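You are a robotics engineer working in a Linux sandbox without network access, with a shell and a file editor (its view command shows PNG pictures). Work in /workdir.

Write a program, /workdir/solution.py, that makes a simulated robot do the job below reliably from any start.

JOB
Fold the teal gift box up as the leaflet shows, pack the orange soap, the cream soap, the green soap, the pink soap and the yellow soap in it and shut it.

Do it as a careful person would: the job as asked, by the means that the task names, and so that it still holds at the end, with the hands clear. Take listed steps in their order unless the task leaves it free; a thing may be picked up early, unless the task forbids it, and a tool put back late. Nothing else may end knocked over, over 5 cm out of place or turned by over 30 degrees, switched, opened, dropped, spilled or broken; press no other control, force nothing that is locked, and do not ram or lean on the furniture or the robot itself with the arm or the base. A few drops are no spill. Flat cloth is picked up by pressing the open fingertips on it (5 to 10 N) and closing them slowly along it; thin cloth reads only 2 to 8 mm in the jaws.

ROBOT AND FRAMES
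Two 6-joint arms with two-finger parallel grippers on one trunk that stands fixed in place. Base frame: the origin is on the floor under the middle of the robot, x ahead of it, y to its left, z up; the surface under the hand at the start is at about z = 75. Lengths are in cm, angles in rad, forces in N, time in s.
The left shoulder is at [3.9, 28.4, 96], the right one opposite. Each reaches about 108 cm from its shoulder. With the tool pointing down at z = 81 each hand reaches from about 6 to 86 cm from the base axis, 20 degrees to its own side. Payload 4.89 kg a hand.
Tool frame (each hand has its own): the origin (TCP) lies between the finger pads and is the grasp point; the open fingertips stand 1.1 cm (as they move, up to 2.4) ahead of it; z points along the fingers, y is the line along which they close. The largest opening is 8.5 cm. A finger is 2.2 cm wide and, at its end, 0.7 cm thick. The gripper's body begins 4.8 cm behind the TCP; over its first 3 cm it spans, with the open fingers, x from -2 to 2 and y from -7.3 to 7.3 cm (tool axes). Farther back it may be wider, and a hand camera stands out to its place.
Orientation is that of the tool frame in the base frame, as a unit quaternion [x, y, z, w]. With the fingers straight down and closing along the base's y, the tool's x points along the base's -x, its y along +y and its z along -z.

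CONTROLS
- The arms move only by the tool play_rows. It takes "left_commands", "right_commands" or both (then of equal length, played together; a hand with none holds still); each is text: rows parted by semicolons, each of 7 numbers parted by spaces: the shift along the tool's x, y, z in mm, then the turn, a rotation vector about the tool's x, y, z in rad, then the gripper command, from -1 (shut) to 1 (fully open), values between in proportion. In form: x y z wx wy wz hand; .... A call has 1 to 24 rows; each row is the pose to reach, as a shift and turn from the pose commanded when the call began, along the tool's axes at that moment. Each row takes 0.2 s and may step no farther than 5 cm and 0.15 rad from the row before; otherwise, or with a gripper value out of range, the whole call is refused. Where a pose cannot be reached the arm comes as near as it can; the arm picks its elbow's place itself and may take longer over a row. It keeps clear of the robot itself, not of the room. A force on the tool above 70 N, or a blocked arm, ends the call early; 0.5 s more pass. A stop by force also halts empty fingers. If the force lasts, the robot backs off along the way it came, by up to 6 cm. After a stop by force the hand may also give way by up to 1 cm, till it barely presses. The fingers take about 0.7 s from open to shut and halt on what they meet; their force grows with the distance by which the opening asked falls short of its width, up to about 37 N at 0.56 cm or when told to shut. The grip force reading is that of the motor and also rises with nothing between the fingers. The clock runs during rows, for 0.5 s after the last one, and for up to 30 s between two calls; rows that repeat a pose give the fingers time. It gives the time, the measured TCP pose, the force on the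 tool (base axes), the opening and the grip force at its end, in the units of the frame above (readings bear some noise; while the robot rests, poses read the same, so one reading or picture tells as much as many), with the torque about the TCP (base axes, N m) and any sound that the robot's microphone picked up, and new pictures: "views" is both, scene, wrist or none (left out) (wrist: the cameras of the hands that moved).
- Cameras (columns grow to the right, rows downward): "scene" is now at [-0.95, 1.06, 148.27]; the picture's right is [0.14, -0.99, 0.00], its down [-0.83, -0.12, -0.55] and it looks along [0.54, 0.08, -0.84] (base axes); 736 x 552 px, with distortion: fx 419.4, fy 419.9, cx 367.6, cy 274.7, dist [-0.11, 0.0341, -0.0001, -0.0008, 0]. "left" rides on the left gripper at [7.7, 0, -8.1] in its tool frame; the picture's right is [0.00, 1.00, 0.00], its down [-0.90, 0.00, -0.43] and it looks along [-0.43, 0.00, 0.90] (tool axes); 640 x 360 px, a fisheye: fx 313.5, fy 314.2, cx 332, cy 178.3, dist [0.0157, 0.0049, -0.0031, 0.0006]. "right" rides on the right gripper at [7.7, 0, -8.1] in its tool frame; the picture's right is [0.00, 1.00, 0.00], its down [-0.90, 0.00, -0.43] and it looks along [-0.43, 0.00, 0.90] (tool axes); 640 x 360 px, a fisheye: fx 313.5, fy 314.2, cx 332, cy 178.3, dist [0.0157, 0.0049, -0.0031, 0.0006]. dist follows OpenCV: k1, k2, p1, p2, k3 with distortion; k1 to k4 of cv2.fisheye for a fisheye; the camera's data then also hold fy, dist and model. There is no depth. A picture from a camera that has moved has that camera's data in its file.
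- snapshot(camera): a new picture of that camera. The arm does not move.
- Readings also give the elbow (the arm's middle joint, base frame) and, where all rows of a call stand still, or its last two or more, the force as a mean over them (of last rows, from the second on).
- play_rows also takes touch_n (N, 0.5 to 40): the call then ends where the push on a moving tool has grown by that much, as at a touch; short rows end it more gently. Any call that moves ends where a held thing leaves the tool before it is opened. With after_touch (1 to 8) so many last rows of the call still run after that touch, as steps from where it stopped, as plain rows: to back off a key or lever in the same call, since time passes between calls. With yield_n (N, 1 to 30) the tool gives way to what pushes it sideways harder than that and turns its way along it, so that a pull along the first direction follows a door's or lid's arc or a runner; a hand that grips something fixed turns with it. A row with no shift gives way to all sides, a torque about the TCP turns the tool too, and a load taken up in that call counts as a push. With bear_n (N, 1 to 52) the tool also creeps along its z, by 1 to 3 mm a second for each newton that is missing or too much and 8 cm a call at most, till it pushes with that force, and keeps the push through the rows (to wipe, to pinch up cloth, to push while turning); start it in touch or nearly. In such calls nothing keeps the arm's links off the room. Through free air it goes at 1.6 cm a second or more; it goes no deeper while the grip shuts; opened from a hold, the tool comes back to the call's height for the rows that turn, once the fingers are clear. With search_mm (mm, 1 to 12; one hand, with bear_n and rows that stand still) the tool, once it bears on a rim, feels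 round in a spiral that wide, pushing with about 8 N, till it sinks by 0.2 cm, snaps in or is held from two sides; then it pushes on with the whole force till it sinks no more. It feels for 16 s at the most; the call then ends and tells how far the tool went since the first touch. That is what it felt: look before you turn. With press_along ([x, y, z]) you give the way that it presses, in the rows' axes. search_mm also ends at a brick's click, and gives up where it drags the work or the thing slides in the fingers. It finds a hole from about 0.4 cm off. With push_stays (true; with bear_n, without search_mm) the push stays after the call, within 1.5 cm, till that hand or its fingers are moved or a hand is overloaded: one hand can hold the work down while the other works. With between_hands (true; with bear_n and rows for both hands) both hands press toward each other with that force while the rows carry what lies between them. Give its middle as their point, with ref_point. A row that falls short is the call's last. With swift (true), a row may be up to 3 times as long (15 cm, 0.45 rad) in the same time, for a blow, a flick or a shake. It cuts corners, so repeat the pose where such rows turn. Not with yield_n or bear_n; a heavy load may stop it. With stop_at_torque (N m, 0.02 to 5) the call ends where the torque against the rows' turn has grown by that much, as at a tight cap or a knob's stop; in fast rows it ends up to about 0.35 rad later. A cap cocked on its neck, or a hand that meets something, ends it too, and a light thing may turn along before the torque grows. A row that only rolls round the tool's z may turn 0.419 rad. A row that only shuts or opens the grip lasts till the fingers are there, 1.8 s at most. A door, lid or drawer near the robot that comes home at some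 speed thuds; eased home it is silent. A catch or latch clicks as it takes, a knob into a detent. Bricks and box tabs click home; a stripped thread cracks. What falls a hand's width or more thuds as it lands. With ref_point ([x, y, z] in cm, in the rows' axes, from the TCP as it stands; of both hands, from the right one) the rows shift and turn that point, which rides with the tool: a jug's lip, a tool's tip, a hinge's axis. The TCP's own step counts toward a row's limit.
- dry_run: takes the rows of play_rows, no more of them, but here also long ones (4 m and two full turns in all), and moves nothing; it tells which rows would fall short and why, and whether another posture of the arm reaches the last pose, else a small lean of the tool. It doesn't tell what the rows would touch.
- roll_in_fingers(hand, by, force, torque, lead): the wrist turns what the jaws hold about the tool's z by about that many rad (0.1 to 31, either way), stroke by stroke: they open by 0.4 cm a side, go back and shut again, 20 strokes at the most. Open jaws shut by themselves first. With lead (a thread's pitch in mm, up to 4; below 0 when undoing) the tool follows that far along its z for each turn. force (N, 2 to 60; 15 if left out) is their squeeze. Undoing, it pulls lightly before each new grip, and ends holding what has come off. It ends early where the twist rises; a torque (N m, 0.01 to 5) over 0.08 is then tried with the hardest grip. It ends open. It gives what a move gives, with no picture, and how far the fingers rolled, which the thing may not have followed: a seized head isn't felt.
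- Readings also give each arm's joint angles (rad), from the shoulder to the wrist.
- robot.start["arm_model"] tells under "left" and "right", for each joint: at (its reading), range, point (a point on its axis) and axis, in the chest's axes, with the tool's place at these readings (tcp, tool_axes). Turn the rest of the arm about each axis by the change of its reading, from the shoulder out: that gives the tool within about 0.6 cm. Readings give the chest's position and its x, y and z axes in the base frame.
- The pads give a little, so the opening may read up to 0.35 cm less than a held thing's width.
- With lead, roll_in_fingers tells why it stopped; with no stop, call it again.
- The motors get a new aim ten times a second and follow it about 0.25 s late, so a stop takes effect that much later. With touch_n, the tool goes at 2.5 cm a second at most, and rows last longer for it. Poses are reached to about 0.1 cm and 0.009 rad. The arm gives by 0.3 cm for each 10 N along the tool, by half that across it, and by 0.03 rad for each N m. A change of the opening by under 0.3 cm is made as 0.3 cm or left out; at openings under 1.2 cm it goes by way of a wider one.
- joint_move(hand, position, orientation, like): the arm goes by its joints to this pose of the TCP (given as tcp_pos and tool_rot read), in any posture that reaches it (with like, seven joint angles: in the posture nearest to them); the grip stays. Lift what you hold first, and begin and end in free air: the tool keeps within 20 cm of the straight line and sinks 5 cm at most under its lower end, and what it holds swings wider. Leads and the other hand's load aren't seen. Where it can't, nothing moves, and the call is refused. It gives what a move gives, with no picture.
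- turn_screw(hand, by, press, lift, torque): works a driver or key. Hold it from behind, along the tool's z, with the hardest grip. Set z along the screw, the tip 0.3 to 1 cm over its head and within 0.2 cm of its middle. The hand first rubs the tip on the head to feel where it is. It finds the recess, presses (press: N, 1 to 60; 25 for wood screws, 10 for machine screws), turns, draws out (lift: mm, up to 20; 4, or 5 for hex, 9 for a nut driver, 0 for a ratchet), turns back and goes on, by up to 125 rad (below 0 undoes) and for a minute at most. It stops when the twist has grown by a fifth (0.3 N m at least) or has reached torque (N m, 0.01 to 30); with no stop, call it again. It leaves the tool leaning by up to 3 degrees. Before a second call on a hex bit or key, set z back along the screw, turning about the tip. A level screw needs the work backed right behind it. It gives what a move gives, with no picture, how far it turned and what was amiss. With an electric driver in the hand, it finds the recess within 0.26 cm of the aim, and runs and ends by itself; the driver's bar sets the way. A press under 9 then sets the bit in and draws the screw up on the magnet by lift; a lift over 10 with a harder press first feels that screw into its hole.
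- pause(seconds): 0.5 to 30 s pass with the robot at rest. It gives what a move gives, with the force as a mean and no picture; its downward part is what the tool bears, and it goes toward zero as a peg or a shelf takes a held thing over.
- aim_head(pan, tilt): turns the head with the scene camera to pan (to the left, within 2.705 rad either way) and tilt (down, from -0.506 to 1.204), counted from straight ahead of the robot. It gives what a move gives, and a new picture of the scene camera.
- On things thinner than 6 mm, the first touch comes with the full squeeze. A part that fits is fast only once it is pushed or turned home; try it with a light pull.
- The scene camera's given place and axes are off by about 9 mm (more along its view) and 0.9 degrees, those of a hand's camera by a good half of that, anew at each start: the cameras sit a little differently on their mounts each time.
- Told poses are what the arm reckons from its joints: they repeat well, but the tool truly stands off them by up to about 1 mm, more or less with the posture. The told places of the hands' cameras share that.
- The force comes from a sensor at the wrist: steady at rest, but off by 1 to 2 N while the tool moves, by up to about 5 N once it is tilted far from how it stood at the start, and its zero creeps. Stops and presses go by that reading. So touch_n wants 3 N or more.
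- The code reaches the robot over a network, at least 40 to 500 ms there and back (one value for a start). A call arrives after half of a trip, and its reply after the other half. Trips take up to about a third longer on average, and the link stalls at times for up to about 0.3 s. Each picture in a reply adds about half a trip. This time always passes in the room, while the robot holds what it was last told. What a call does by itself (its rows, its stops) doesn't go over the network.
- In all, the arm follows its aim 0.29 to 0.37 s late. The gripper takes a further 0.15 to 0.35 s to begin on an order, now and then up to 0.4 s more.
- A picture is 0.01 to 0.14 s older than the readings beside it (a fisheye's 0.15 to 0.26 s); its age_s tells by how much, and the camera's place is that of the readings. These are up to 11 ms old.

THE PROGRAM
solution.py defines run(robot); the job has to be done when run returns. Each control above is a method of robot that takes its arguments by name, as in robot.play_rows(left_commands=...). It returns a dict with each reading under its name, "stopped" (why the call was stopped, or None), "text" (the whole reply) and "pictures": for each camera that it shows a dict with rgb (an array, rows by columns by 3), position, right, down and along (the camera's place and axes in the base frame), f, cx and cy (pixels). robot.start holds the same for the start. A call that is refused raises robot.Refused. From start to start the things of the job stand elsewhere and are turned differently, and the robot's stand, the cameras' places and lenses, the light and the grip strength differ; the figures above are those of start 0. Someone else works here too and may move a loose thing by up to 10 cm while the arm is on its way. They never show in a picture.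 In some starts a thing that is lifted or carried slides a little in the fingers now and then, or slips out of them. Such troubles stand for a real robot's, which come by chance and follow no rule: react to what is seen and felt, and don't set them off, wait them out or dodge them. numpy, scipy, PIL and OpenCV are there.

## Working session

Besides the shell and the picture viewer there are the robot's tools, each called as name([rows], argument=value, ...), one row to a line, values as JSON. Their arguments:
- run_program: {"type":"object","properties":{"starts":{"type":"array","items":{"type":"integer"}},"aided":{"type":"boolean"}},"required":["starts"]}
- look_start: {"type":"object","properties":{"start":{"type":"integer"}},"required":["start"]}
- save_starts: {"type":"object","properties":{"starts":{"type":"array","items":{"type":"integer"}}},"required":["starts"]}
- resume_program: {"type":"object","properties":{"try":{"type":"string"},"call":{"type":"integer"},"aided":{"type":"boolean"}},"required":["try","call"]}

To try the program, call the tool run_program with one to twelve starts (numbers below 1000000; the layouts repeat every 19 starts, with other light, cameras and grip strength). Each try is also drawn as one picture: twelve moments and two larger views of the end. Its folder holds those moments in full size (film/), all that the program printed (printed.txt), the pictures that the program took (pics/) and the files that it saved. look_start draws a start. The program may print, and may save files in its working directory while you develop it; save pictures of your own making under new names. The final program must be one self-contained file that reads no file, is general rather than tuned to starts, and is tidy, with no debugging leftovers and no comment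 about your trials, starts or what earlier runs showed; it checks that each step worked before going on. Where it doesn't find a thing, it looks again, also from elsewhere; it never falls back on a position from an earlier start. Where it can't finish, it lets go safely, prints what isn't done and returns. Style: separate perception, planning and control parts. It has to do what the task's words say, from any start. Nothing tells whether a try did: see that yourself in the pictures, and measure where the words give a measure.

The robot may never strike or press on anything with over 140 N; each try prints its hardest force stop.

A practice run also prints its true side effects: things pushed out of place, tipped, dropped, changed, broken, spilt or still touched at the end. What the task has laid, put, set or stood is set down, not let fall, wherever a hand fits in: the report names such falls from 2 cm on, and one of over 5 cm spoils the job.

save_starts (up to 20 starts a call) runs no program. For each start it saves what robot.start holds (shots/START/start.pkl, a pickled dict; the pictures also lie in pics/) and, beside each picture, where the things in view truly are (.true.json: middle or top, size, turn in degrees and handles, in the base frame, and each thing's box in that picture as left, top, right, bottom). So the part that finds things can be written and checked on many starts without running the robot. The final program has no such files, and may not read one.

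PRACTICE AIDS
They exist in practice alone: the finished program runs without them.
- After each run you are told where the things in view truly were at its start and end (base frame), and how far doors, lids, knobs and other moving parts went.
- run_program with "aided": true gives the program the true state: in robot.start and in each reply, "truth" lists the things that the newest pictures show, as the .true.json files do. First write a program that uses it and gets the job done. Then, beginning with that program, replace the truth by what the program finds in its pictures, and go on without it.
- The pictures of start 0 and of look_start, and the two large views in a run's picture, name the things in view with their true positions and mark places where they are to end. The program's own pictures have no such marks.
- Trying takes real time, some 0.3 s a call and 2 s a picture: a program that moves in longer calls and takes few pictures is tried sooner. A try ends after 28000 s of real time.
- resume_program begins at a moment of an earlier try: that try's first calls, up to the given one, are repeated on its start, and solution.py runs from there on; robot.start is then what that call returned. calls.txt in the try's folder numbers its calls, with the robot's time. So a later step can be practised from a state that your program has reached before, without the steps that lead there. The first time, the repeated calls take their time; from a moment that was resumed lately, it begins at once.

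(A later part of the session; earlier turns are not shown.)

View /tmp/m0.png

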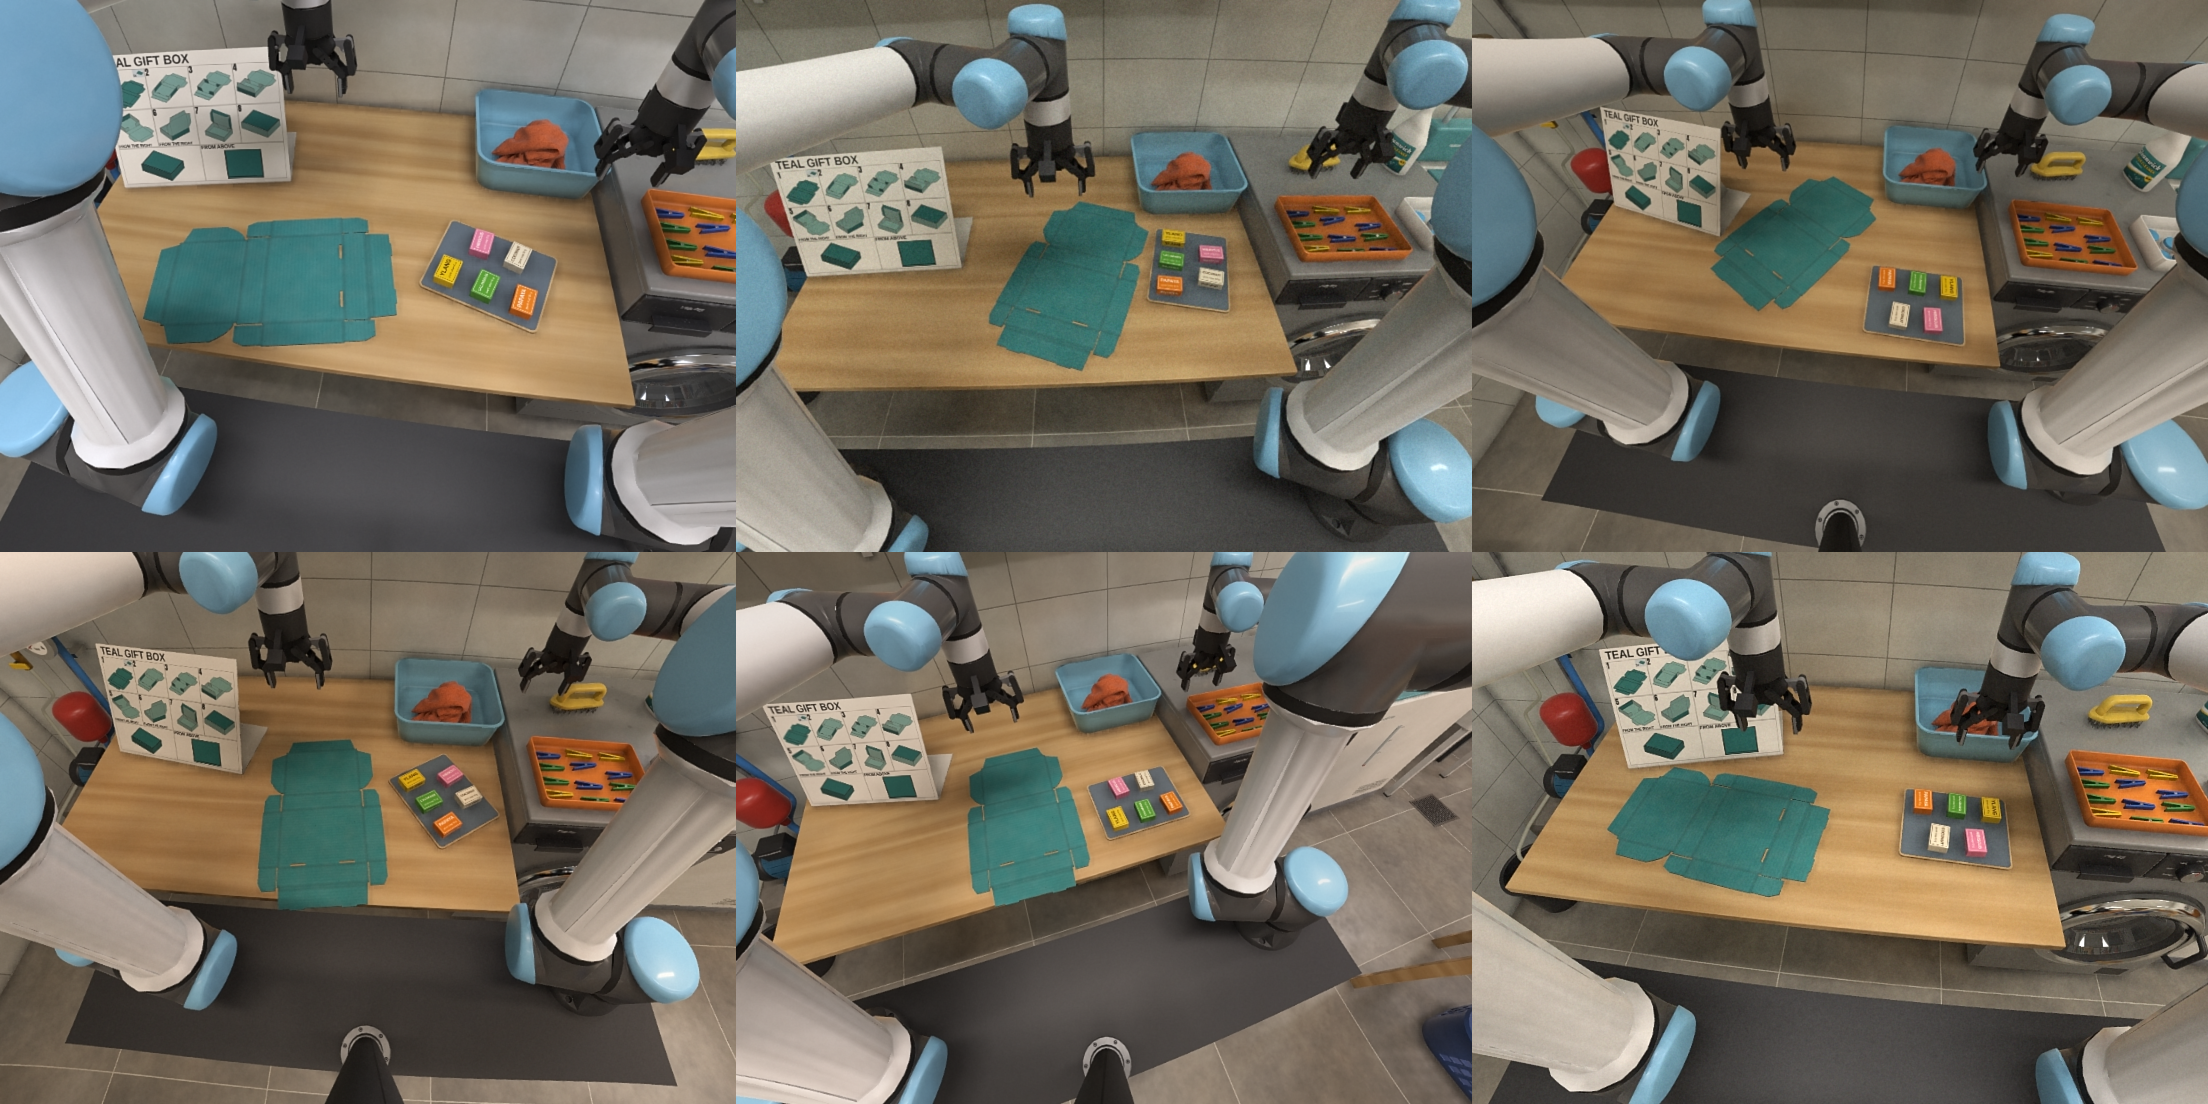

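View /tmp/m1.png

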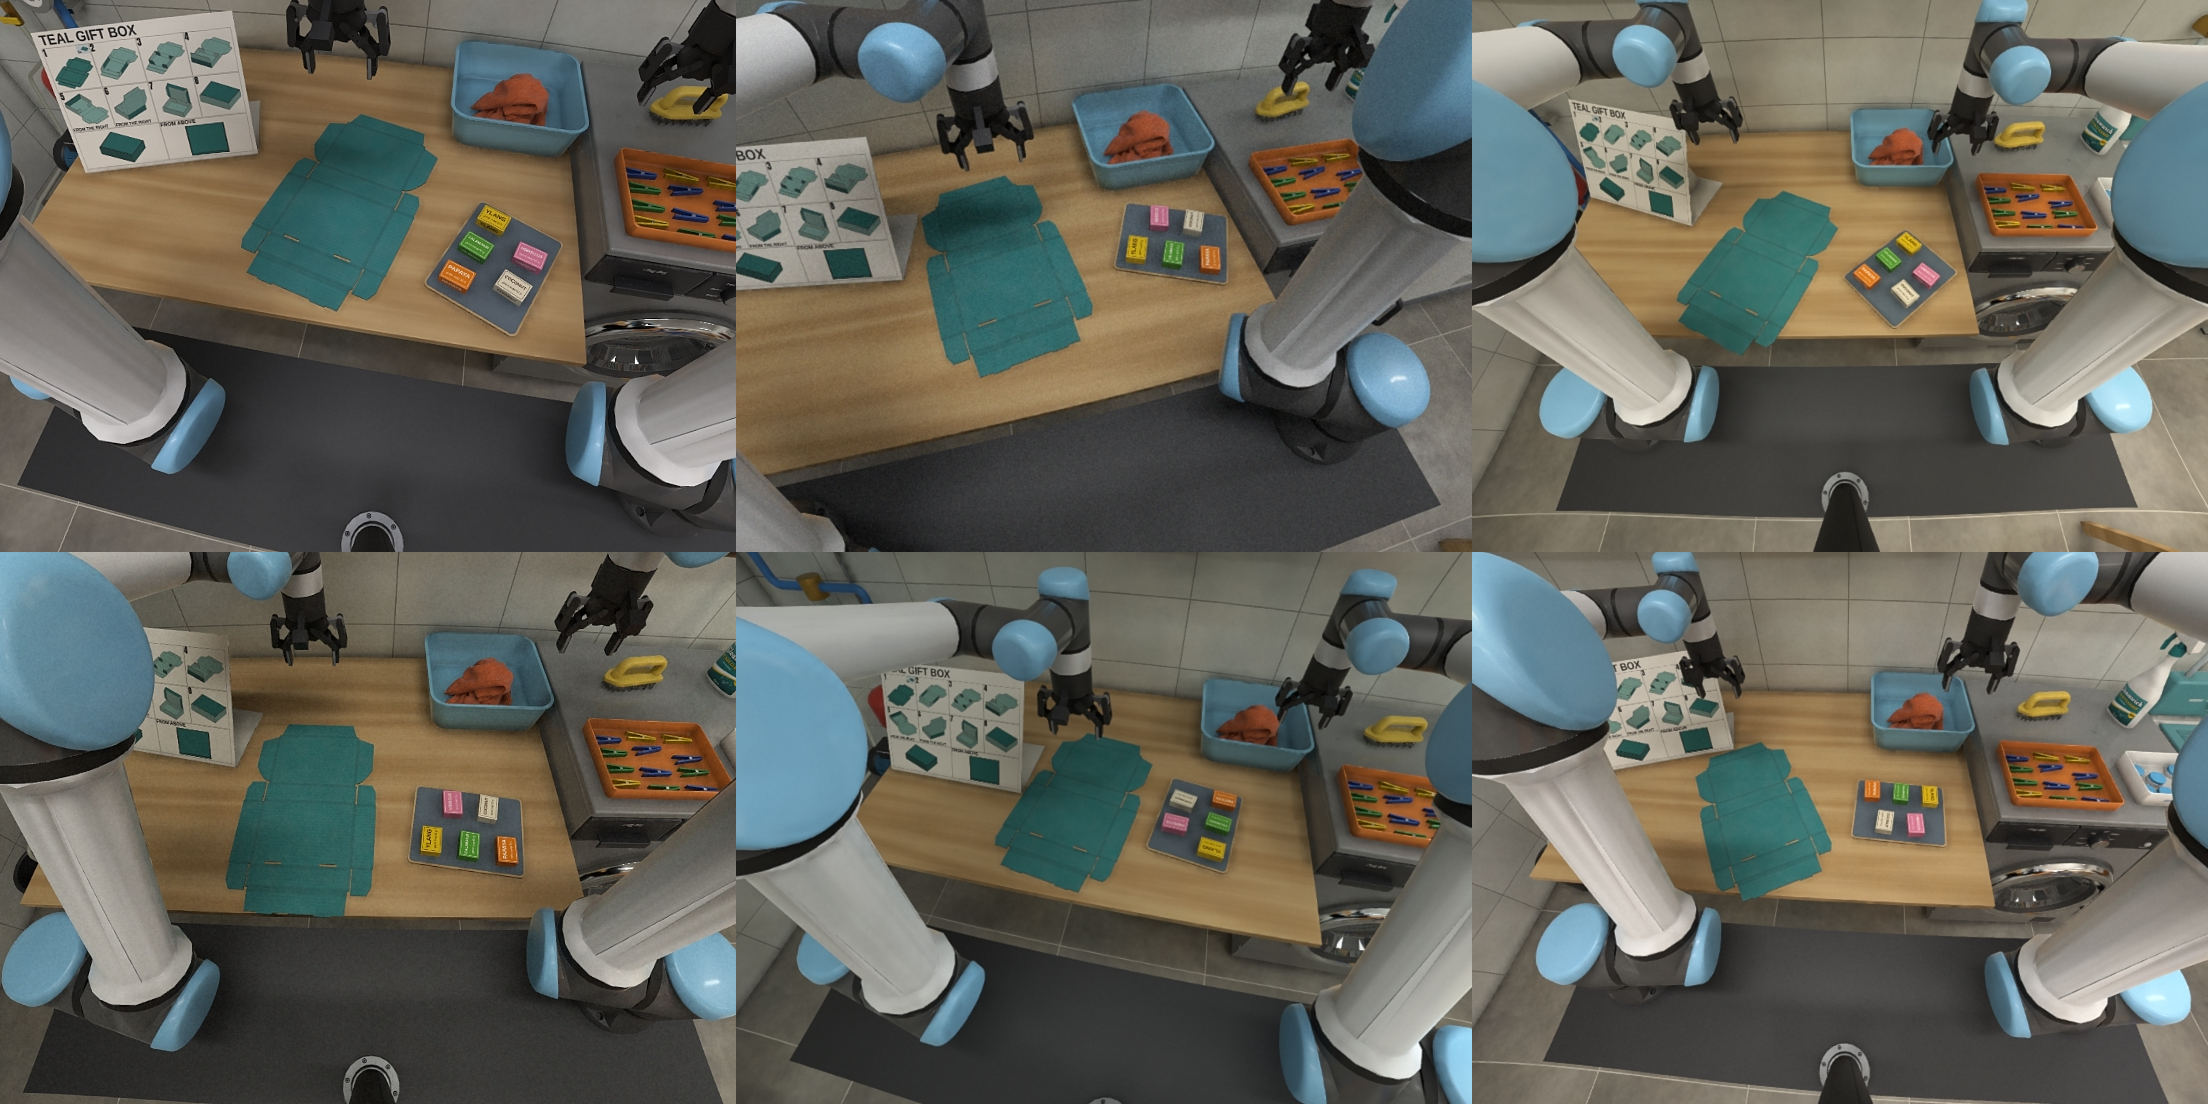

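View /tmp/m2.png

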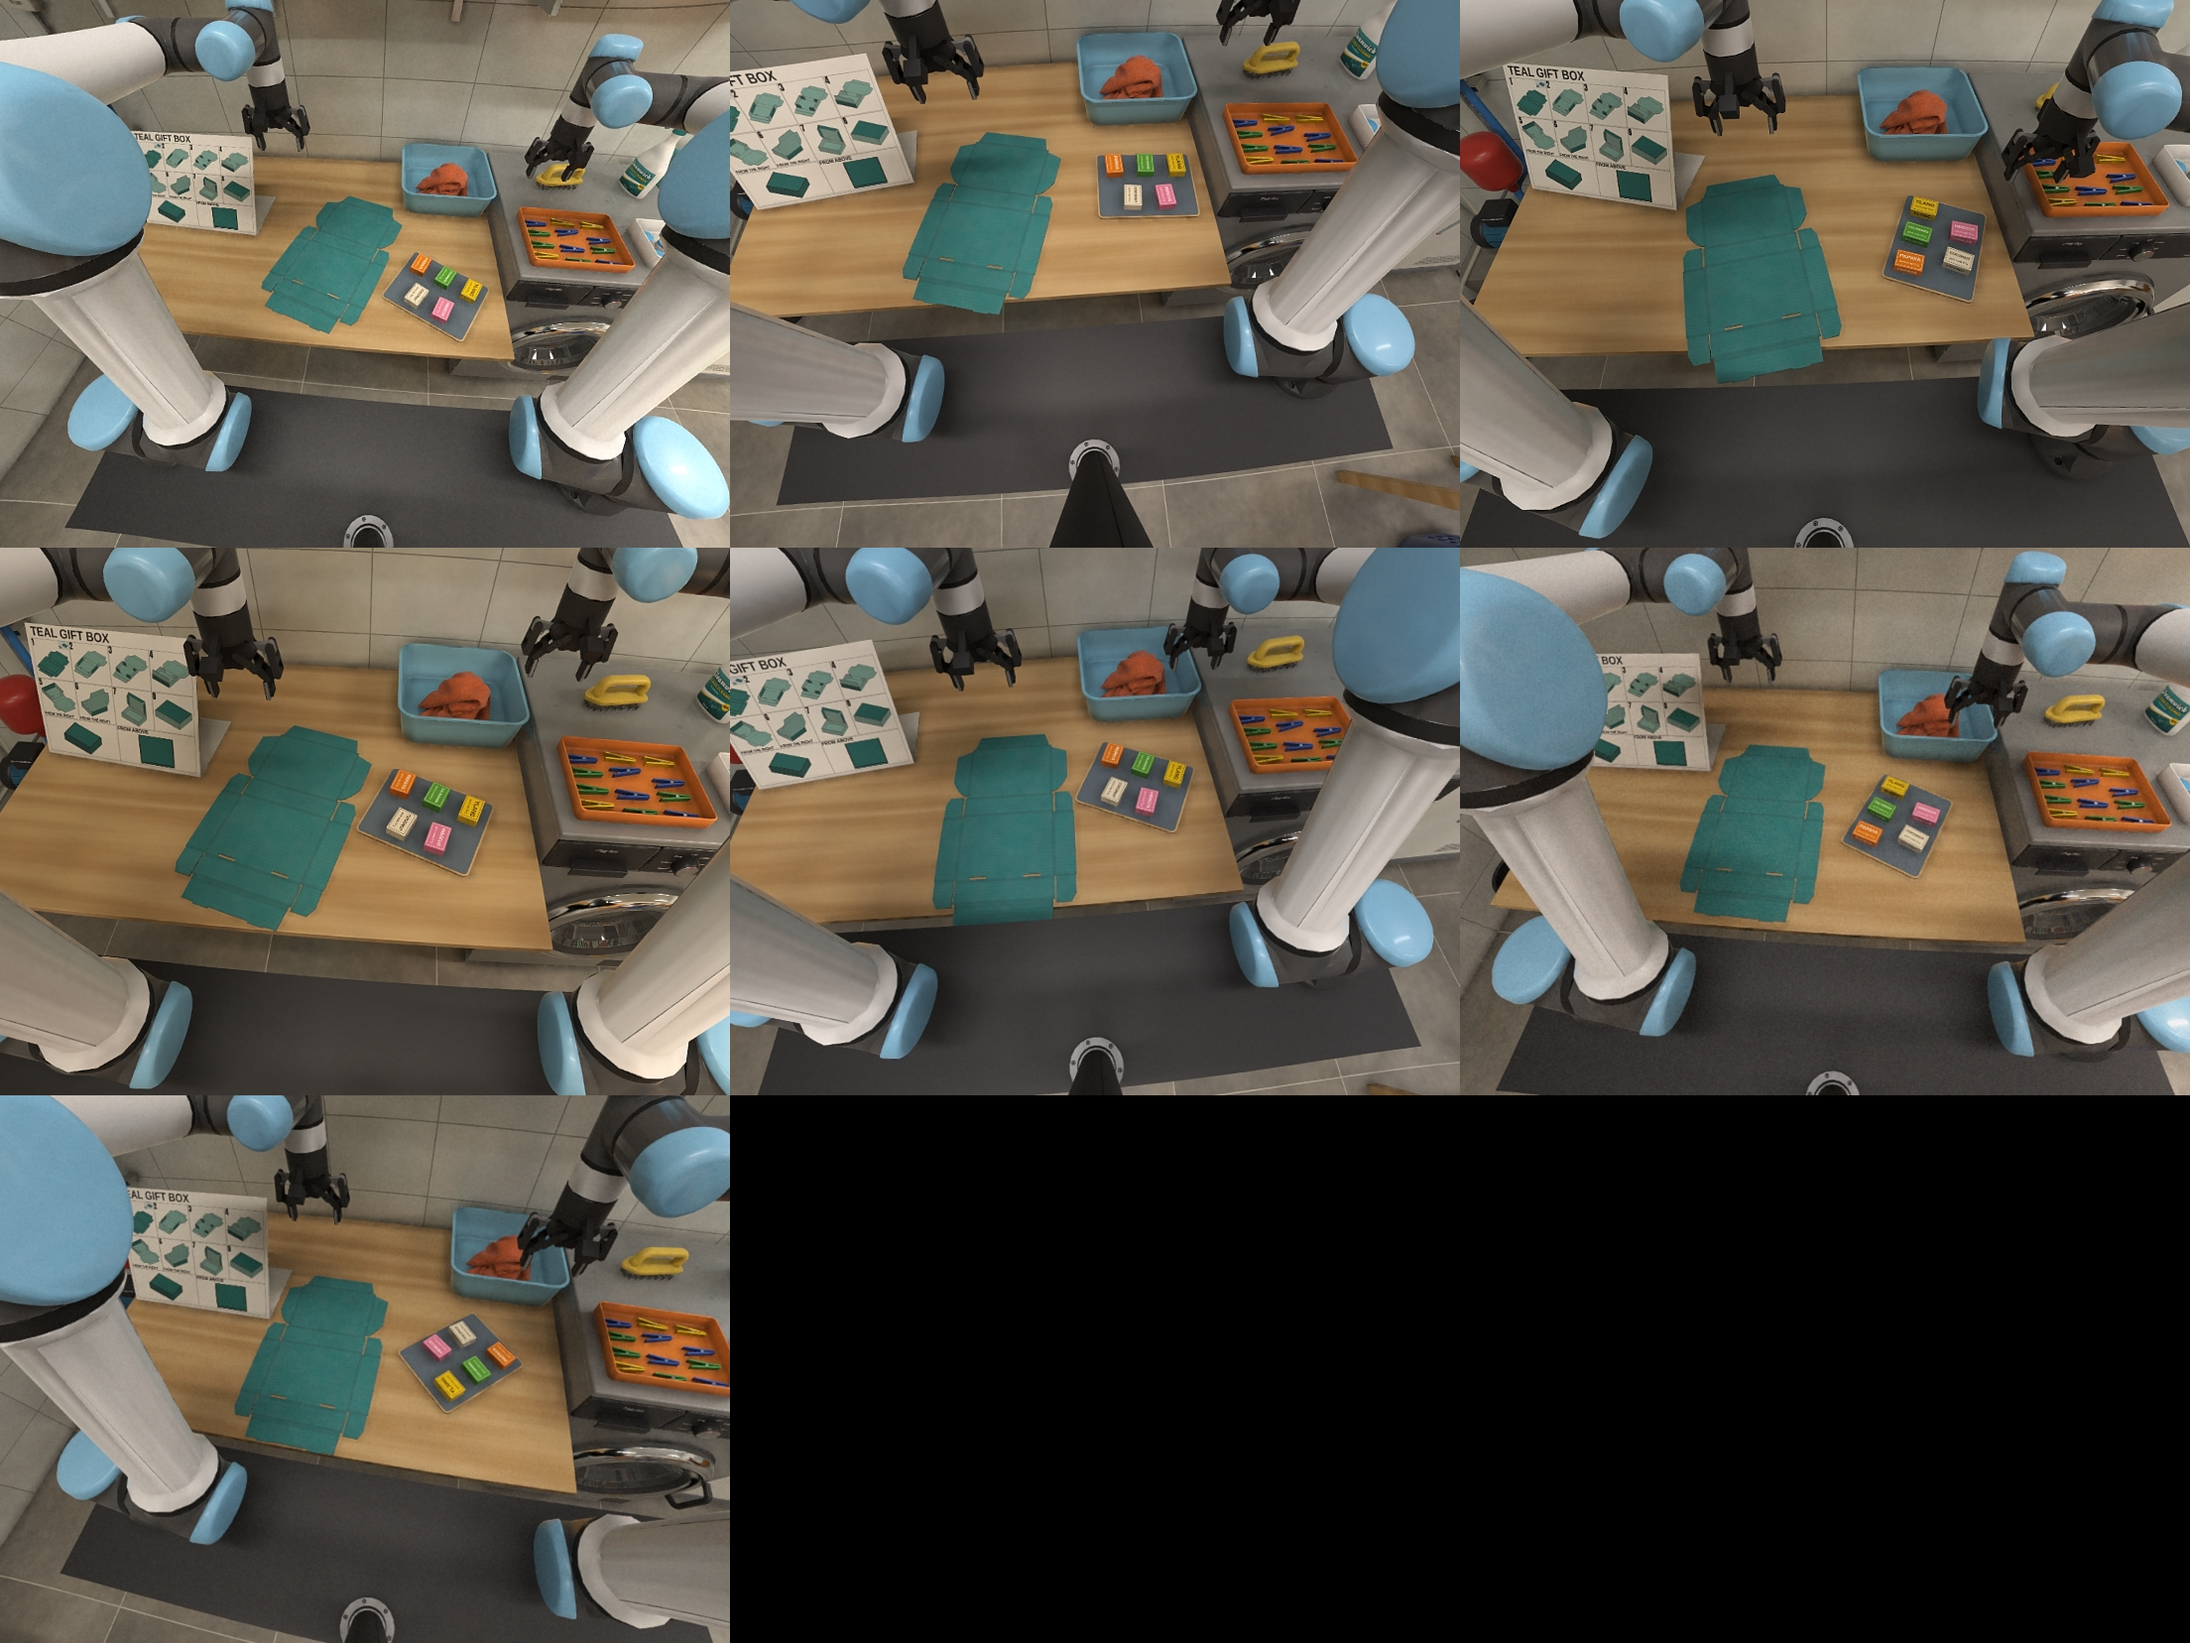

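```bash
cd /workdir; python3 -c "
import json,pickle
for s in range(19):
    T={}
    for c in ['scene','left','right']:
        for t in json.load(open(f'shots/{s}/pics/000_{c}.true.json'))['things']:
            if 'peg' not in t['name']: T[t['name']]=t
    d=pickle.load(open(f'shots/{s}/start.pkl','rb'))
    print(s,d['left_tcp_pos'],d['right_tcp_pos'],d['chest position'],d['head pan, tilt'])
    for n,t in T.items():
        if 'box' in n or 'green' in n: print('   ',{k:v for k,v in t.items() if k!='box'})
    print('    ',[n for n in T if 'box' not in n and 'soap' not in n])
"
```

```text
0 [64.26, 19.6, 105.54] [53.15, -34.09, 102.61] [0.0, -0.0, 95.99] [0.138, 0.991]
    {'name': 'teal gift box', 'centre': [44.2, 20.7, 75.1], 'size': [21.3, 16.3, 0.3], 'yaw': 11.0, 'tilt': 0, 'foot_top_z': [75.0, 75.3]}
    {'name': 'teal gift box inside', 'top': [44.2, 20.8, 75.3], 'size': [18.6, 12.6], 'yaw': 11.0}
    {'name': 'green soap', 'centre': [45.6, -16.0, 76.8], 'size': [6.0, 4.2, 2.2], 'yaw': -21.0, 'tilt': 0, 'foot_top_z': [75.7, 77.9]}
    {'name': 'teal gift box right side', 'centre': [57.0, 23.2, 75.1], 'moves': 'turns', 'axis': [0.19, -0.98, 0.0], 'pivot': [54.6, 22.7, 75.1], 'now': 0.0, 'shut_open': [90.0, 0.0]}
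     []
1 [55.67, 6.25, 104.62] [58.02, -49.04, 106.25] [-0.0, 0.0, 95.99] [-0.04, 0.913]
    {'name': 'teal gift box', 'centre': [53.2, 6.0, 75.1], 'size': [21.3, 16.3, 0.3], 'yaw': -110.0, 'tilt': 0, 'foot_top_z': [75.0, 75.3]}
    {'name': 'teal gift box inside', 'top': [53.4, 6.0, 75.3], 'size': [18.6, 12.6], 'yaw': -110.0}
    {'name': 'green soap', 'centre': [60.8, -20.3, 76.8], 'size': [6.0, 4.2, 2.2], 'yaw': -104.0, 'tilt': 0, 'foot_top_z': [75.7, 77.9]}
     []
2 [55.48, 23.97, 102.88] [63.27, -29.39, 100.25] [0.01, -0.01, 95.99] [0.124, 0.997]
    {'name': 'teal gift box', 'centre': [53.9, 23.8, 75.1], 'size': [21.3, 16.3, 0.3], 'yaw': -124.0, 'tilt': 0, 'foot_top_z': [75.0, 75.3]}
    {'name': 'teal gift box inside', 'top': [54.0, 23.7, 75.3], 'size': [18.6, 12.6], 'yaw': -124.0}
    {'name': 'green soap', 'centre': [44.7, -14.1, 76.8], 'size': [6.0, 4.2, 2.2], 'yaw': 175.0, 'tilt': 0, 'foot_top_z': [75.7, 77.9]}
     []
3 [53.29, 17.39, 107.66] [66.27, -37.67, 99.63] [-0.0, 0.01, 95.99] [0.065, 1.031]
    {'name': 'teal gift box', 'centre': [36.9, 13.6, 75.1], 'size': [21.3, 16.3, 0.3], 'yaw': -82.0, 'tilt': 0, 'foot_top_z': [75.0, 75.3]}
    {'name': 'teal gift box inside', 'top': [37.1, 13.6, 75.3], 'size': [18.6, 12.6], 'yaw': -82.0}
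    {'name': 'green soap', 'centre': [47.6, -13.0, 76.8], 'size': [6.0, 4.2, 2.2], 'yaw': -59.0, 'tilt': 0, 'foot_top_z': [75.7, 77.9]}
     []
4 [55.94, 3.46, 106.46] [61.63, -49.48, 100.11] [-0.01, -0.0, 95.99] [-0.321, 1.002]
    {'name': 'teal gift box', 'centre': [47.3, 5.0, 75.1], 'size': [21.3, 16.3, 0.3], 'yaw': -92.0, 'tilt': 0, 'foot_top_z': [75.0, 75.3]}
    {'name': 'teal gift box inside', 'top': [47.4, 4.9, 75.3], 'size': [18.6, 12.6], 'yaw': -92.0}
    {'name': 'green soap', 'centre': [43.1, -28.1, 76.8], 'size': [6.0, 4.2, 2.2], 'yaw': -1.0, 'tilt': 0, 'foot_top_z': [75.7, 77.9]}
     []
5 [52.48, 19.89, 105.29] [56.68, -18.34, 101.84] [0.01, -0.0, 96.0] [0.115, 0.935]
    {'name': 'teal gift box', 'centre': [51.8, 30.5, 75.1], 'size': [21.3, 16.3, 0.3], 'yaw': -8.0, 'tilt': 0, 'foot_top_z': [75.0, 75.3]}
    {'name': 'teal gift box inside', 'top': [51.8, 30.7, 75.3], 'size': [18.6, 12.6], 'yaw': -8.0}
    {'name': 'green soap', 'centre': [62.0, -18.7, 76.8], 'size': [6.0, 4.2, 2.2], 'yaw': 175.0, 'tilt': 0, 'foot_top_z': [75.7, 77.9]}
    {'name': 'teal gift box front wall', 'centre': [50.3, 20.0, 75.1], 'moves': 'turns', 'axis': [-0.99, 0.14, 0.0], 'pivot': [50.6, 22.4, 75.1], 'now': -0.0, 'shut_open': [90.0, 0.0]}
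    {'name': 'teal gift box wall top', 'centre': [49.9, 17.3, 75.1], 'moves': 'turns', 'axis': [-0.99, 0.14, 0.0], 'pivot': [50.0, 17.7, 75.1], 'now': -0.0, 'shut_open': [90.0, 0.0]}
    {'name': 'teal gift box inner wall', 'centre': [49.5, 14.7, 75.1], 'handles': [[49.3, 13.1, 75.1]], 'moves': 'turns', 'axis': [-0.99, 0.14, 0.0], 'pivot': [49.9, 17.0, 75.1], 'now': -0.0, 'shut_open': [90.0, 0.0]}
    {'name': 'teal gift box right front ear', 'centre': [63.2, 18.0, 75.1], 'handles': [[62.4, 15.8, 75.1]], 'moves': 'turns', 'axis': [-0.99, 0.14, 0.0], 'pivot': [63.7, 20.9, 75.1], 'now': -0.0, 'shut_open': [90.0, 0.0]}
    {'name': 'teal gift box right side', 'centre': [64.7, 28.7, 75.1], 'moves': 'turns', 'axis': [-0.14, -0.99, 0.0], 'pivot': [62.3, 29.0, 75.1], 'now': 0.0, 'shut_open': [90.0, 0.0]}
     []
6 [53.78, 15.74, 107.71] [60.1, -37.19, 105.09] [0.02, 0.01, 96.01] [0.161, 1.079]
    {'name': 'teal gift box', 'centre': [47.8, 18.1, 75.1], 'size': [21.3, 16.3, 0.3], 'yaw': -105.0, 'tilt': 0, 'foot_top_z': [75.0, 75.3]}
    {'name': 'teal gift box inside', 'top': [47.9, 18.1, 75.3], 'size': [18.6, 12.6], 'yaw': -105.0}
    {'name': 'green soap', 'centre': [45.1, -11.8, 76.8], 'size': [6.0, 4.2, 2.2], 'yaw': -117.0, 'tilt': 0, 'foot_top_z': [75.7, 77.9]}
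     []
7 [56.01, 2.27, 102.55] [55.03, -55.18, 109.41] [-0.01, -0.0, 96.0] [-0.241, 0.974]
    {'name': 'teal gift box', 'centre': [48.8, 6.1, 75.1], 'size': [21.3, 16.3, 0.3], 'yaw': -81.0, 'tilt': 0, 'foot_top_z': [75.0, 75.3]}
    {'name': 'teal gift box inside', 'top': [48.9, 6.1, 75.3], 'size': [18.6, 12.6], 'yaw': -81.0}
    {'name': 'green soap', 'centre': [46.5, -30.5, 76.8], 'size': [6.0, 4.2, 2.2], 'yaw': -26.0, 'tilt': 0, 'foot_top_z': [75.7, 77.9]}
     []
8 [62.23, 29.12, 104.14] [60.6, -26.73, 101.19] [0.01, 0.01, 96.02] [0.012, 1.042]
    {'name': 'teal gift box', 'centre': [40.8, 25.4, 75.1], 'size': [21.3, 16.3, 0.3], 'yaw': -116.0, 'tilt': 0, 'foot_top_z': [75.0, 75.3]}
    {'name': 'teal gift box inside', 'top': [41.0, 25.3, 75.3], 'size': [18.6, 12.6], 'yaw': -116.0}
    {'name': 'green soap', 'centre': [45.6, -12.4, 76.8], 'size': [6.0, 4.2, 2.2], 'yaw': -142.0, 'tilt': 0, 'foot_top_z': [75.7, 77.9]}
    {'name': 'teal gift box left lid wing', 'centre': [64.9, 27.0, 75.1], 'handles': [[66.5, 27.7, 75.1]], 'moves': 'turns', 'axis': [0.9, -0.44, 0.0], 'pivot': [63.8, 25.5, 75.1], 'now': 0.0, 'shut_open': [90.0, 0.0]}
     []
9 [66.65, 13.43, 98.52] [60.77, -38.44, 107.11] [-0.02, 0.01, 95.99] [0.035, 1.059]
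    {'name': 'teal gift box', 'centre': [38.3, 15.4, 75.1], 'size': [21.3, 16.3, 0.3], 'yaw': -92.0, 'tilt': 0, 'foot_top_z': [75.0, 75.3]}
    {'name': 'teal gift box inside', 'top': [38.5, 15.4, 75.3], 'size': [18.6, 12.6], 'yaw': -92.0}
    {'name': 'green soap', 'centre': [34.8, -20.0, 76.8], 'size': [6.0, 4.2, 2.2], 'yaw': -10.0, 'tilt': 0, 'foot_top_z': [75.7, 77.9]}
    {'name': 'teal gift box lid flap', 'centre': [68.5, 14.5, 75.1], 'handles': [[69.8, 14.4, 75.1]], 'moves': 'turns', 'axis': [-0.03, -1.0, 0.0], 'pivot': [66.6, 14.5, 75.1], 'now': 0.0, 'shut_open': [90.0, 0.0]}
    {'name': 'teal gift box lid', 'centre': [58.9, 14.8, 75.1], 'moves': 'turns', 'axis': [-0.03, -1.0, 0.0], 'pivot': [51.3, 15.0, 75.1], 'now': 0.0, 'shut_open': [90.0, 0.0]}
    {'name': 'teal gift box right lid wing', 'centre': [58.9, 2.7, 75.1], 'handles': [[59.9, 1.3, 75.1]], 'moves': 'turns', 'axis': [-1.0, 0.03, 0.0], 'pivot': [58.6, 4.6, 75.1], 'now': 0.0, 'shut_open': [90.0, 0.0]}
    {'name': 'teal gift box left lid wing', 'centre': [59.6, 26.8, 75.1], 'handles': [[60.8, 28.1, 75.1]], 'moves': 'turns', 'axis': [1.0, -0.03, 0.0], 'pivot': [59.3, 24.9, 75.1], 'now': 0.0, 'shut_open': [90.0, 0.0]}
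     []
10 [56.3, 19.57, 100.23] [72.11, -28.74, 98.88] [0.0, -0.01, 96.0] [0.209, 0.956]
    {'name': 'teal gift box', 'centre': [51.6, 21.8, 75.1], 'size': [21.3, 16.3, 0.3], 'yaw': -99.0, 'tilt': 0, 'foot_top_z': [75.0, 75.3]}
    {'name': 'teal gift box inside', 'top': [51.7, 21.7, 75.3], 'size': [18.6, 12.6], 'yaw': -99.0}
    {'name': 'green soap', 'centre': [56.1, -15.1, 76.8], 'size': [6.0, 4.2, 2.2], 'yaw': 78.0, 'tilt': 0, 'foot_top_z': [75.7, 77.9]}
    {'name': 'teal gift box back wall', 'centre': [62.0, 20.1, 75.1], 'moves': 'turns', 'axis': [-0.16, -0.99, 0.0], 'pivot': [59.6, 20.4, 75.1], 'now': -0.0, 'shut_open': [90.0, 0.0]}
    {'name': 'teal gift box right side', 'centre': [49.5, 8.9, 75.1], 'moves': 'turns', 'axis': [-0.99, 0.16, 0.0], 'pivot': [49.8, 11.2, 75.1], 'now': 0.0, 'shut_open': [90.0, 0.0]}
     []
11 [67.26, 35.61, 100.11] [59.38, -21.99, 109.11] [0.01, 0.0, 96.02] [0.051, 1.007]
    {'name': 'teal gift box', 'centre': [43.7, 25.0, 75.1], 'size': [21.3, 16.3, 0.3], 'yaw': -63.0, 'tilt': 0, 'foot_top_z': [75.0, 75.3]}
    {'name': 'teal gift box inside', 'top': [43.9, 25.1, 75.3], 'size': [18.6, 12.6], 'yaw': -63.0}
    {'name': 'green soap', 'centre': [55.9, -12.2, 76.8], 'size': [6.0, 4.2, 2.2], 'yaw': 174.0, 'tilt': 0, 'foot_top_z': [75.7, 77.9]}
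    {'name': 'teal gift box lid flap', 'centre': [70.7, 38.6, 75.1], 'handles': [[71.8, 39.2, 75.1]], 'moves': 'turns', 'axis': [0.45, -0.89, 0.0], 'pivot': [69.0, 37.7, 75.1], 'now': 0.0, 'shut_open': [90.0, 0.0]}
    {'name': 'teal gift box lid', 'centre': [62.2, 34.3, 75.1], 'moves': 'turns', 'axis': [0.45, -0.89, 0.0], 'pivot': [55.3, 30.8, 75.1], 'now': 0.0, 'shut_open': [90.0, 0.0]}
    {'name': 'teal gift box right lid wing', 'centre': [67.9, 23.7, 75.1], 'handles': [[69.5, 23.0, 75.1]], 'moves': 'turns', 'axis': [-0.89, -0.45, 0.0], 'pivot': [66.8, 25.2, 75.1], 'now': 0.0, 'shut_open': [90.0, 0.0]}
    {'name': 'teal gift box left lid wing', 'centre': [57.0, 45.2, 75.1], 'handles': [[57.4, 46.9, 75.1]], 'moves': 'turns', 'axis': [0.89, 0.45, 0.0], 'pivot': [57.6, 43.4, 75.1], 'now': 0.0, 'shut_open': [90.0, 0.0]}
    {'name': 'teal gift box back wall', 'centre': [53.2, 29.8, 75.1], 'moves': 'turns', 'axis': [0.45, -0.89, 0.0], 'pivot': [51.0, 28.7, 75.1], 'now': -0.0, 'shut_open': [90.0, 0.0]}
     []
12 [65.02, 27.25, 108.44] [68.65, -39.43, 102.43] [-0.02, -0.01, 96.01] [0.075, 0.96]
    {'name': 'teal gift box', 'centre': [53.6, 17.4, 75.1], 'size': [21.3, 16.3, 0.3], 'yaw': -109.0, 'tilt': 0, 'foot_top_z': [75.0, 75.3]}
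    {'name': 'teal gift box inside', 'top': [53.8, 17.4, 75.3], 'size': [18.6, 12.6], 'yaw': -109.0}
    {'name': 'green soap', 'centre': [52.4, -17.0, 76.8], 'size': [6.0, 4.2, 2.2], 'yaw': 149.0, 'tilt': 0, 'foot_top_z': [75.7, 77.9]}
     []
13 [51.94, 21.07, 106.38] [65.59, -36.59, 105.81] [0.03, 0.01, 96.01] [-0.077, 1.147]
    {'name': 'teal gift box', 'centre': [41.7, 23.3, 75.1], 'size': [21.3, 16.3, 0.3], 'yaw': -104.0, 'tilt': 0, 'foot_top_z': [75.0, 75.3]}
    {'name': 'teal gift box inside', 'top': [41.9, 23.3, 75.3], 'size': [18.6, 12.6], 'yaw': -104.0}
    {'name': 'green soap', 'centre': [58.3, -18.3, 76.8], 'size': [6.0, 4.2, 2.2], 'yaw': 175.0, 'tilt': 0, 'foot_top_z': [75.7, 77.9]}
     []
14 [54.9, 11.3, 103.07] [45.78, -39.37, 98.85] [-0.0, -0.01, 96.01] [-0.047, 1.016]
    {'name': 'teal gift box', 'centre': [38.0, 12.3, 75.1], 'size': [21.3, 16.3, 0.3], 'yaw': -79.0, 'tilt': 0, 'foot_top_z': [75.0, 75.3]}
    {'name': 'teal gift box inside', 'top': [38.2, 12.3, 75.3], 'size': [18.6, 12.6], 'yaw': -79.0}
    {'name': 'green soap', 'centre': [49.8, -23.0, 76.8], 'size': [6.0, 4.2, 2.2], 'yaw': -113.0, 'tilt': 0, 'foot_top_z': [75.7, 77.9]}
     []
15 [54.46, 23.74, 104.97] [64.63, -30.04, 105.47] [0.0, -0.01, 96.03] [0.07, 0.967]
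    {'name': 'teal gift box', 'centre': [45.1, 22.3, 75.1], 'size': [21.3, 16.3, 0.3], 'yaw': -104.0, 'tilt': 0, 'foot_top_z': [75.0, 75.3]}
    {'name': 'teal gift box inside', 'top': [45.3, 22.2, 75.3], 'size': [18.6, 12.6], 'yaw': -104.0}
    {'name': 'green soap', 'centre': [56.9, -12.7, 76.8], 'size': [6.0, 4.2, 2.2], 'yaw': 156.0, 'tilt': 0, 'foot_top_z': [75.7, 77.9]}
     []
16 [54.02, 15.01, 104.18] [65.26, -28.2, 96.43] [0.0, -0.0, 96.01] [-0.082, 1.051]
    {'name': 'teal gift box', 'centre': [34.9, 16.6, 75.1], 'size': [21.3, 16.3, 0.3], 'yaw': -91.0, 'tilt': 0, 'foot_top_z': [75.0, 75.3]}
    {'name': 'teal gift box inside', 'top': [35.1, 16.6, 75.3], 'size': [18.6, 12.6], 'yaw': -91.0}
    {'name': 'green soap', 'centre': [53.1, -16.8, 76.8], 'size': [6.0, 4.2, 2.2], 'yaw': 152.0, 'tilt': 0, 'foot_top_z': [75.7, 77.9]}
     ['small orange t-shirt']
17 [65.6, 22.25, 102.94] [57.02, -25.46, 100.7] [-0.0, -0.01, 96.0] [0.07, 1.0]
    {'name': 'teal gift box', 'centre': [40.3, 21.0, 75.1], 'size': [21.3, 16.3, 0.3], 'yaw': -92.0, 'tilt': 0, 'foot_top_z': [75.0, 75.3]}
    {'name': 'teal gift box inside', 'top': [40.5, 21.0, 75.3], 'size': [18.6, 12.6], 'yaw': -92.0}
    {'name': 'green soap', 'centre': [50.7, -8.9, 76.8], 'size': [6.0, 4.2, 2.2], 'yaw': -118.0, 'tilt': 0, 'foot_top_z': [75.7, 77.9]}
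    {'name': 'teal gift box lid', 'centre': [60.9, 20.4, 75.1], 'moves': 'turns', 'axis': [-0.03, -1.0, 0.0], 'pivot': [53.3, 20.6, 75.1], 'now': 0.0, 'shut_open': [90.0, 0.0]}
    {'name': 'teal gift box lid flap', 'centre': [70.5, 20.0, 75.1], 'handles': [[71.8, 20.0, 75.1]], 'moves': 'turns', 'axis': [-0.03, -1.0, 0.0], 'pivot': [68.6, 20.1, 75.1], 'now': 0.0, 'shut_open': [90.0, 0.0]}
     []
18 [61.05, 22.99, 102.72] [50.98, -23.26, 105.19] [-0.01, 0.01, 96.0] [0.169, 1.031]
    {'name': 'teal gift box', 'centre': [38.7, 21.8, 75.1], 'size': [21.3, 16.3, 0.3], 'yaw': -92.0, 'tilt': 0, 'foot_top_z': [75.0, 75.3]}
    {'name': 'teal gift box inside', 'top': [38.9, 21.8, 75.3], 'size': [18.6, 12.6], 'yaw': -92.0}
    {'name': 'green soap', 'centre': [45.1, -16.7, 76.8], 'size': [6.0, 4.2, 2.2], 'yaw': 39.0, 'tilt': 0, 'foot_top_z': [75.7, 77.9]}
    {'name': 'teal gift box lid', 'centre': [59.3, 21.2, 75.1], 'moves': 'turns', 'axis': [-0.03, -1.0, 0.0], 'pivot': [51.6, 21.4, 75.1], 'now': 0.0, 'shut_open': [90.0, 0.0]}
    {'name': 'teal gift box lid flap', 'centre': [68.9, 20.9, 75.1], 'handles': [[70.1, 20.8, 75.1]], 'moves': 'turns', 'axis': [-0.03, -1.0, 0.0], 'pivot': [66.9, 20.9, 75.1], 'now': 0.0, 'shut_open': [90.0, 0.0]}
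    {'name': 'teal gift box left lid wing', 'centre': [60.0, 33.2, 75.1], 'handles': [[61.1, 34.5, 75.1]], 'moves': 'turns', 'axis': [1.0, -0.03, 0.0], 'pivot': [59.6, 31.4, 75.1], 'now': 0.0, 'shut_open': [90.0, 0.0]}
    {'name': 'teal gift box back wall', 'centre': [49.3, 21.5, 75.1], 'moves': 'turns', 'axis': [-0.03, -1.0, 0.0], 'pivot': [46.8, 21.6, 75.1], 'now': -0.0, 'shut_open': [90.0, 0.0]}
    {'name': 'teal gift box right lid wing', 'centre': [59.2, 9.1, 75.1], 'handles': [[60.3, 7.7, 75.1]], 'moves': 'turns', 'axis': [-1.0, 0.03, 0.0], 'pivot': [59.0, 11.0, 75.1], 'now': 0.0, 'shut_open': [90.0, 0.0]}
     []
```

```bash
mkdir -p /workdir/dev; cd /workdir; cat > dev/cam.py <<'EOF'
import numpy as np, cv2, json
from PIL import Image
def load(path):
    c=json.load(open(path.replace('.png','.json')))
    c={k:(np.array(v) if isinstance(v,list) else v) for k,v in c.items()}
    c['rgb']=np.array(Image.open(path).convert('RGB'))
    return c
def project(c,P):
    P=np.asarray(P,float); d=P-c['position']
    x=d@c['right']; y=d@c['down']; z=d@c['along']
    k=c['dist']
    if c['model']=='fisheye':
        r=np.hypot(x,y); th=np.arctan2(r,z); t2=th*th
        td=th*(1+t2*(k[0]+t2*(k[1]+t2*(k[2]+t2*k[3]))))
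        s=td/np.maximum(r,1e-9); u=x*s; v=y*s
    else:
        a=x/z;b=y/z;r2=a*a+b*b
        g=1+r2*(k[0]+r2*(k[1]+r2*k[4]))
        u=a*g+2*k[2]*a*b+k[3]*(r2+2*a*a); v=b*g+k[2]*(r2+2*b*b)+2*k[3]*a*b
    return np.stack([c['cx']+c['f']*u,c['cy']+c['fy']*v],-1)
def rays(c,px):
    px=np.asarray(px,float).reshape(-1,1,2)
    K=np.array([[c['f'],0,c['cx']],[0,c['fy'],c['cy']],[0,0,1]])
    if c['model']=='fisheye': n=cv2.fisheye.undistortPoints(px,K,np.array(c['dist']))
    else: n=cv2.undistortPoints(px,K,np.array(c['dist']))
    n=n.reshape(-1,2)
    return n[:,:1]*c['right']+n[:,1:]*c['down']+c['along']
def onplane(c,px,z):
    r=rays(c,px); t=(z-c['position'][2])/r[:,2]
    return c['position']+r*t[:,None]
def rectify(c,origin,ex,ey,w,h,res):
    u,v=np.meshgrid(np.arange(int(w*res))/res,np.arange(int(h*res))/res)
    P=np.asarray(origin)+u[...,None]*np.asarray(ex)+v[...,None]*np.asarray(ey)
    px=project(c,P).astype(np.float32)
    return cv2.remap(c['rgb'],px[...,0],px[...,1],cv2.INTER_CUBIC)
EOF
python3 -c "
import sys; sys.path.insert(0,'dev')
from cam import *
c=load('shots/0/pics/000_scene.png')
print(onplane(c,[[124,186],[291,181],[293,134],[100,350],[634,404],[594,190]],75))
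c=load('shots/6/pics/000_scene.png')
print(onplane(c,[[84,172],[256,151],[260,101],[585,364],[582,80]],75))
Image.fromarray(c['rgb'][0:180,20:270]).resize((1500,1080),Image.LANCZOS).save('/tmp/a.png')
"
```

```text
[[ 64.67197693  72.50370101  75.        ]
 [ 71.32871393  30.17833631  75.        ]
 [ 89.14498414  34.08277839  75.        ]
 [ 22.08594896  56.76559422  75.        ]
 [ 25.44042786 -44.15148484  75.        ]
 [ 79.49280277 -45.166141    75.        ]]
[[ 53.64874398  79.73122211  75.        ]
 [ 65.754254    39.21249503  75.        ]
 [ 83.46984896  43.63645997  75.        ]
 [ 24.85398258 -34.97220772  75.        ]
 [108.16897461 -42.62096845  75.        ]]
```

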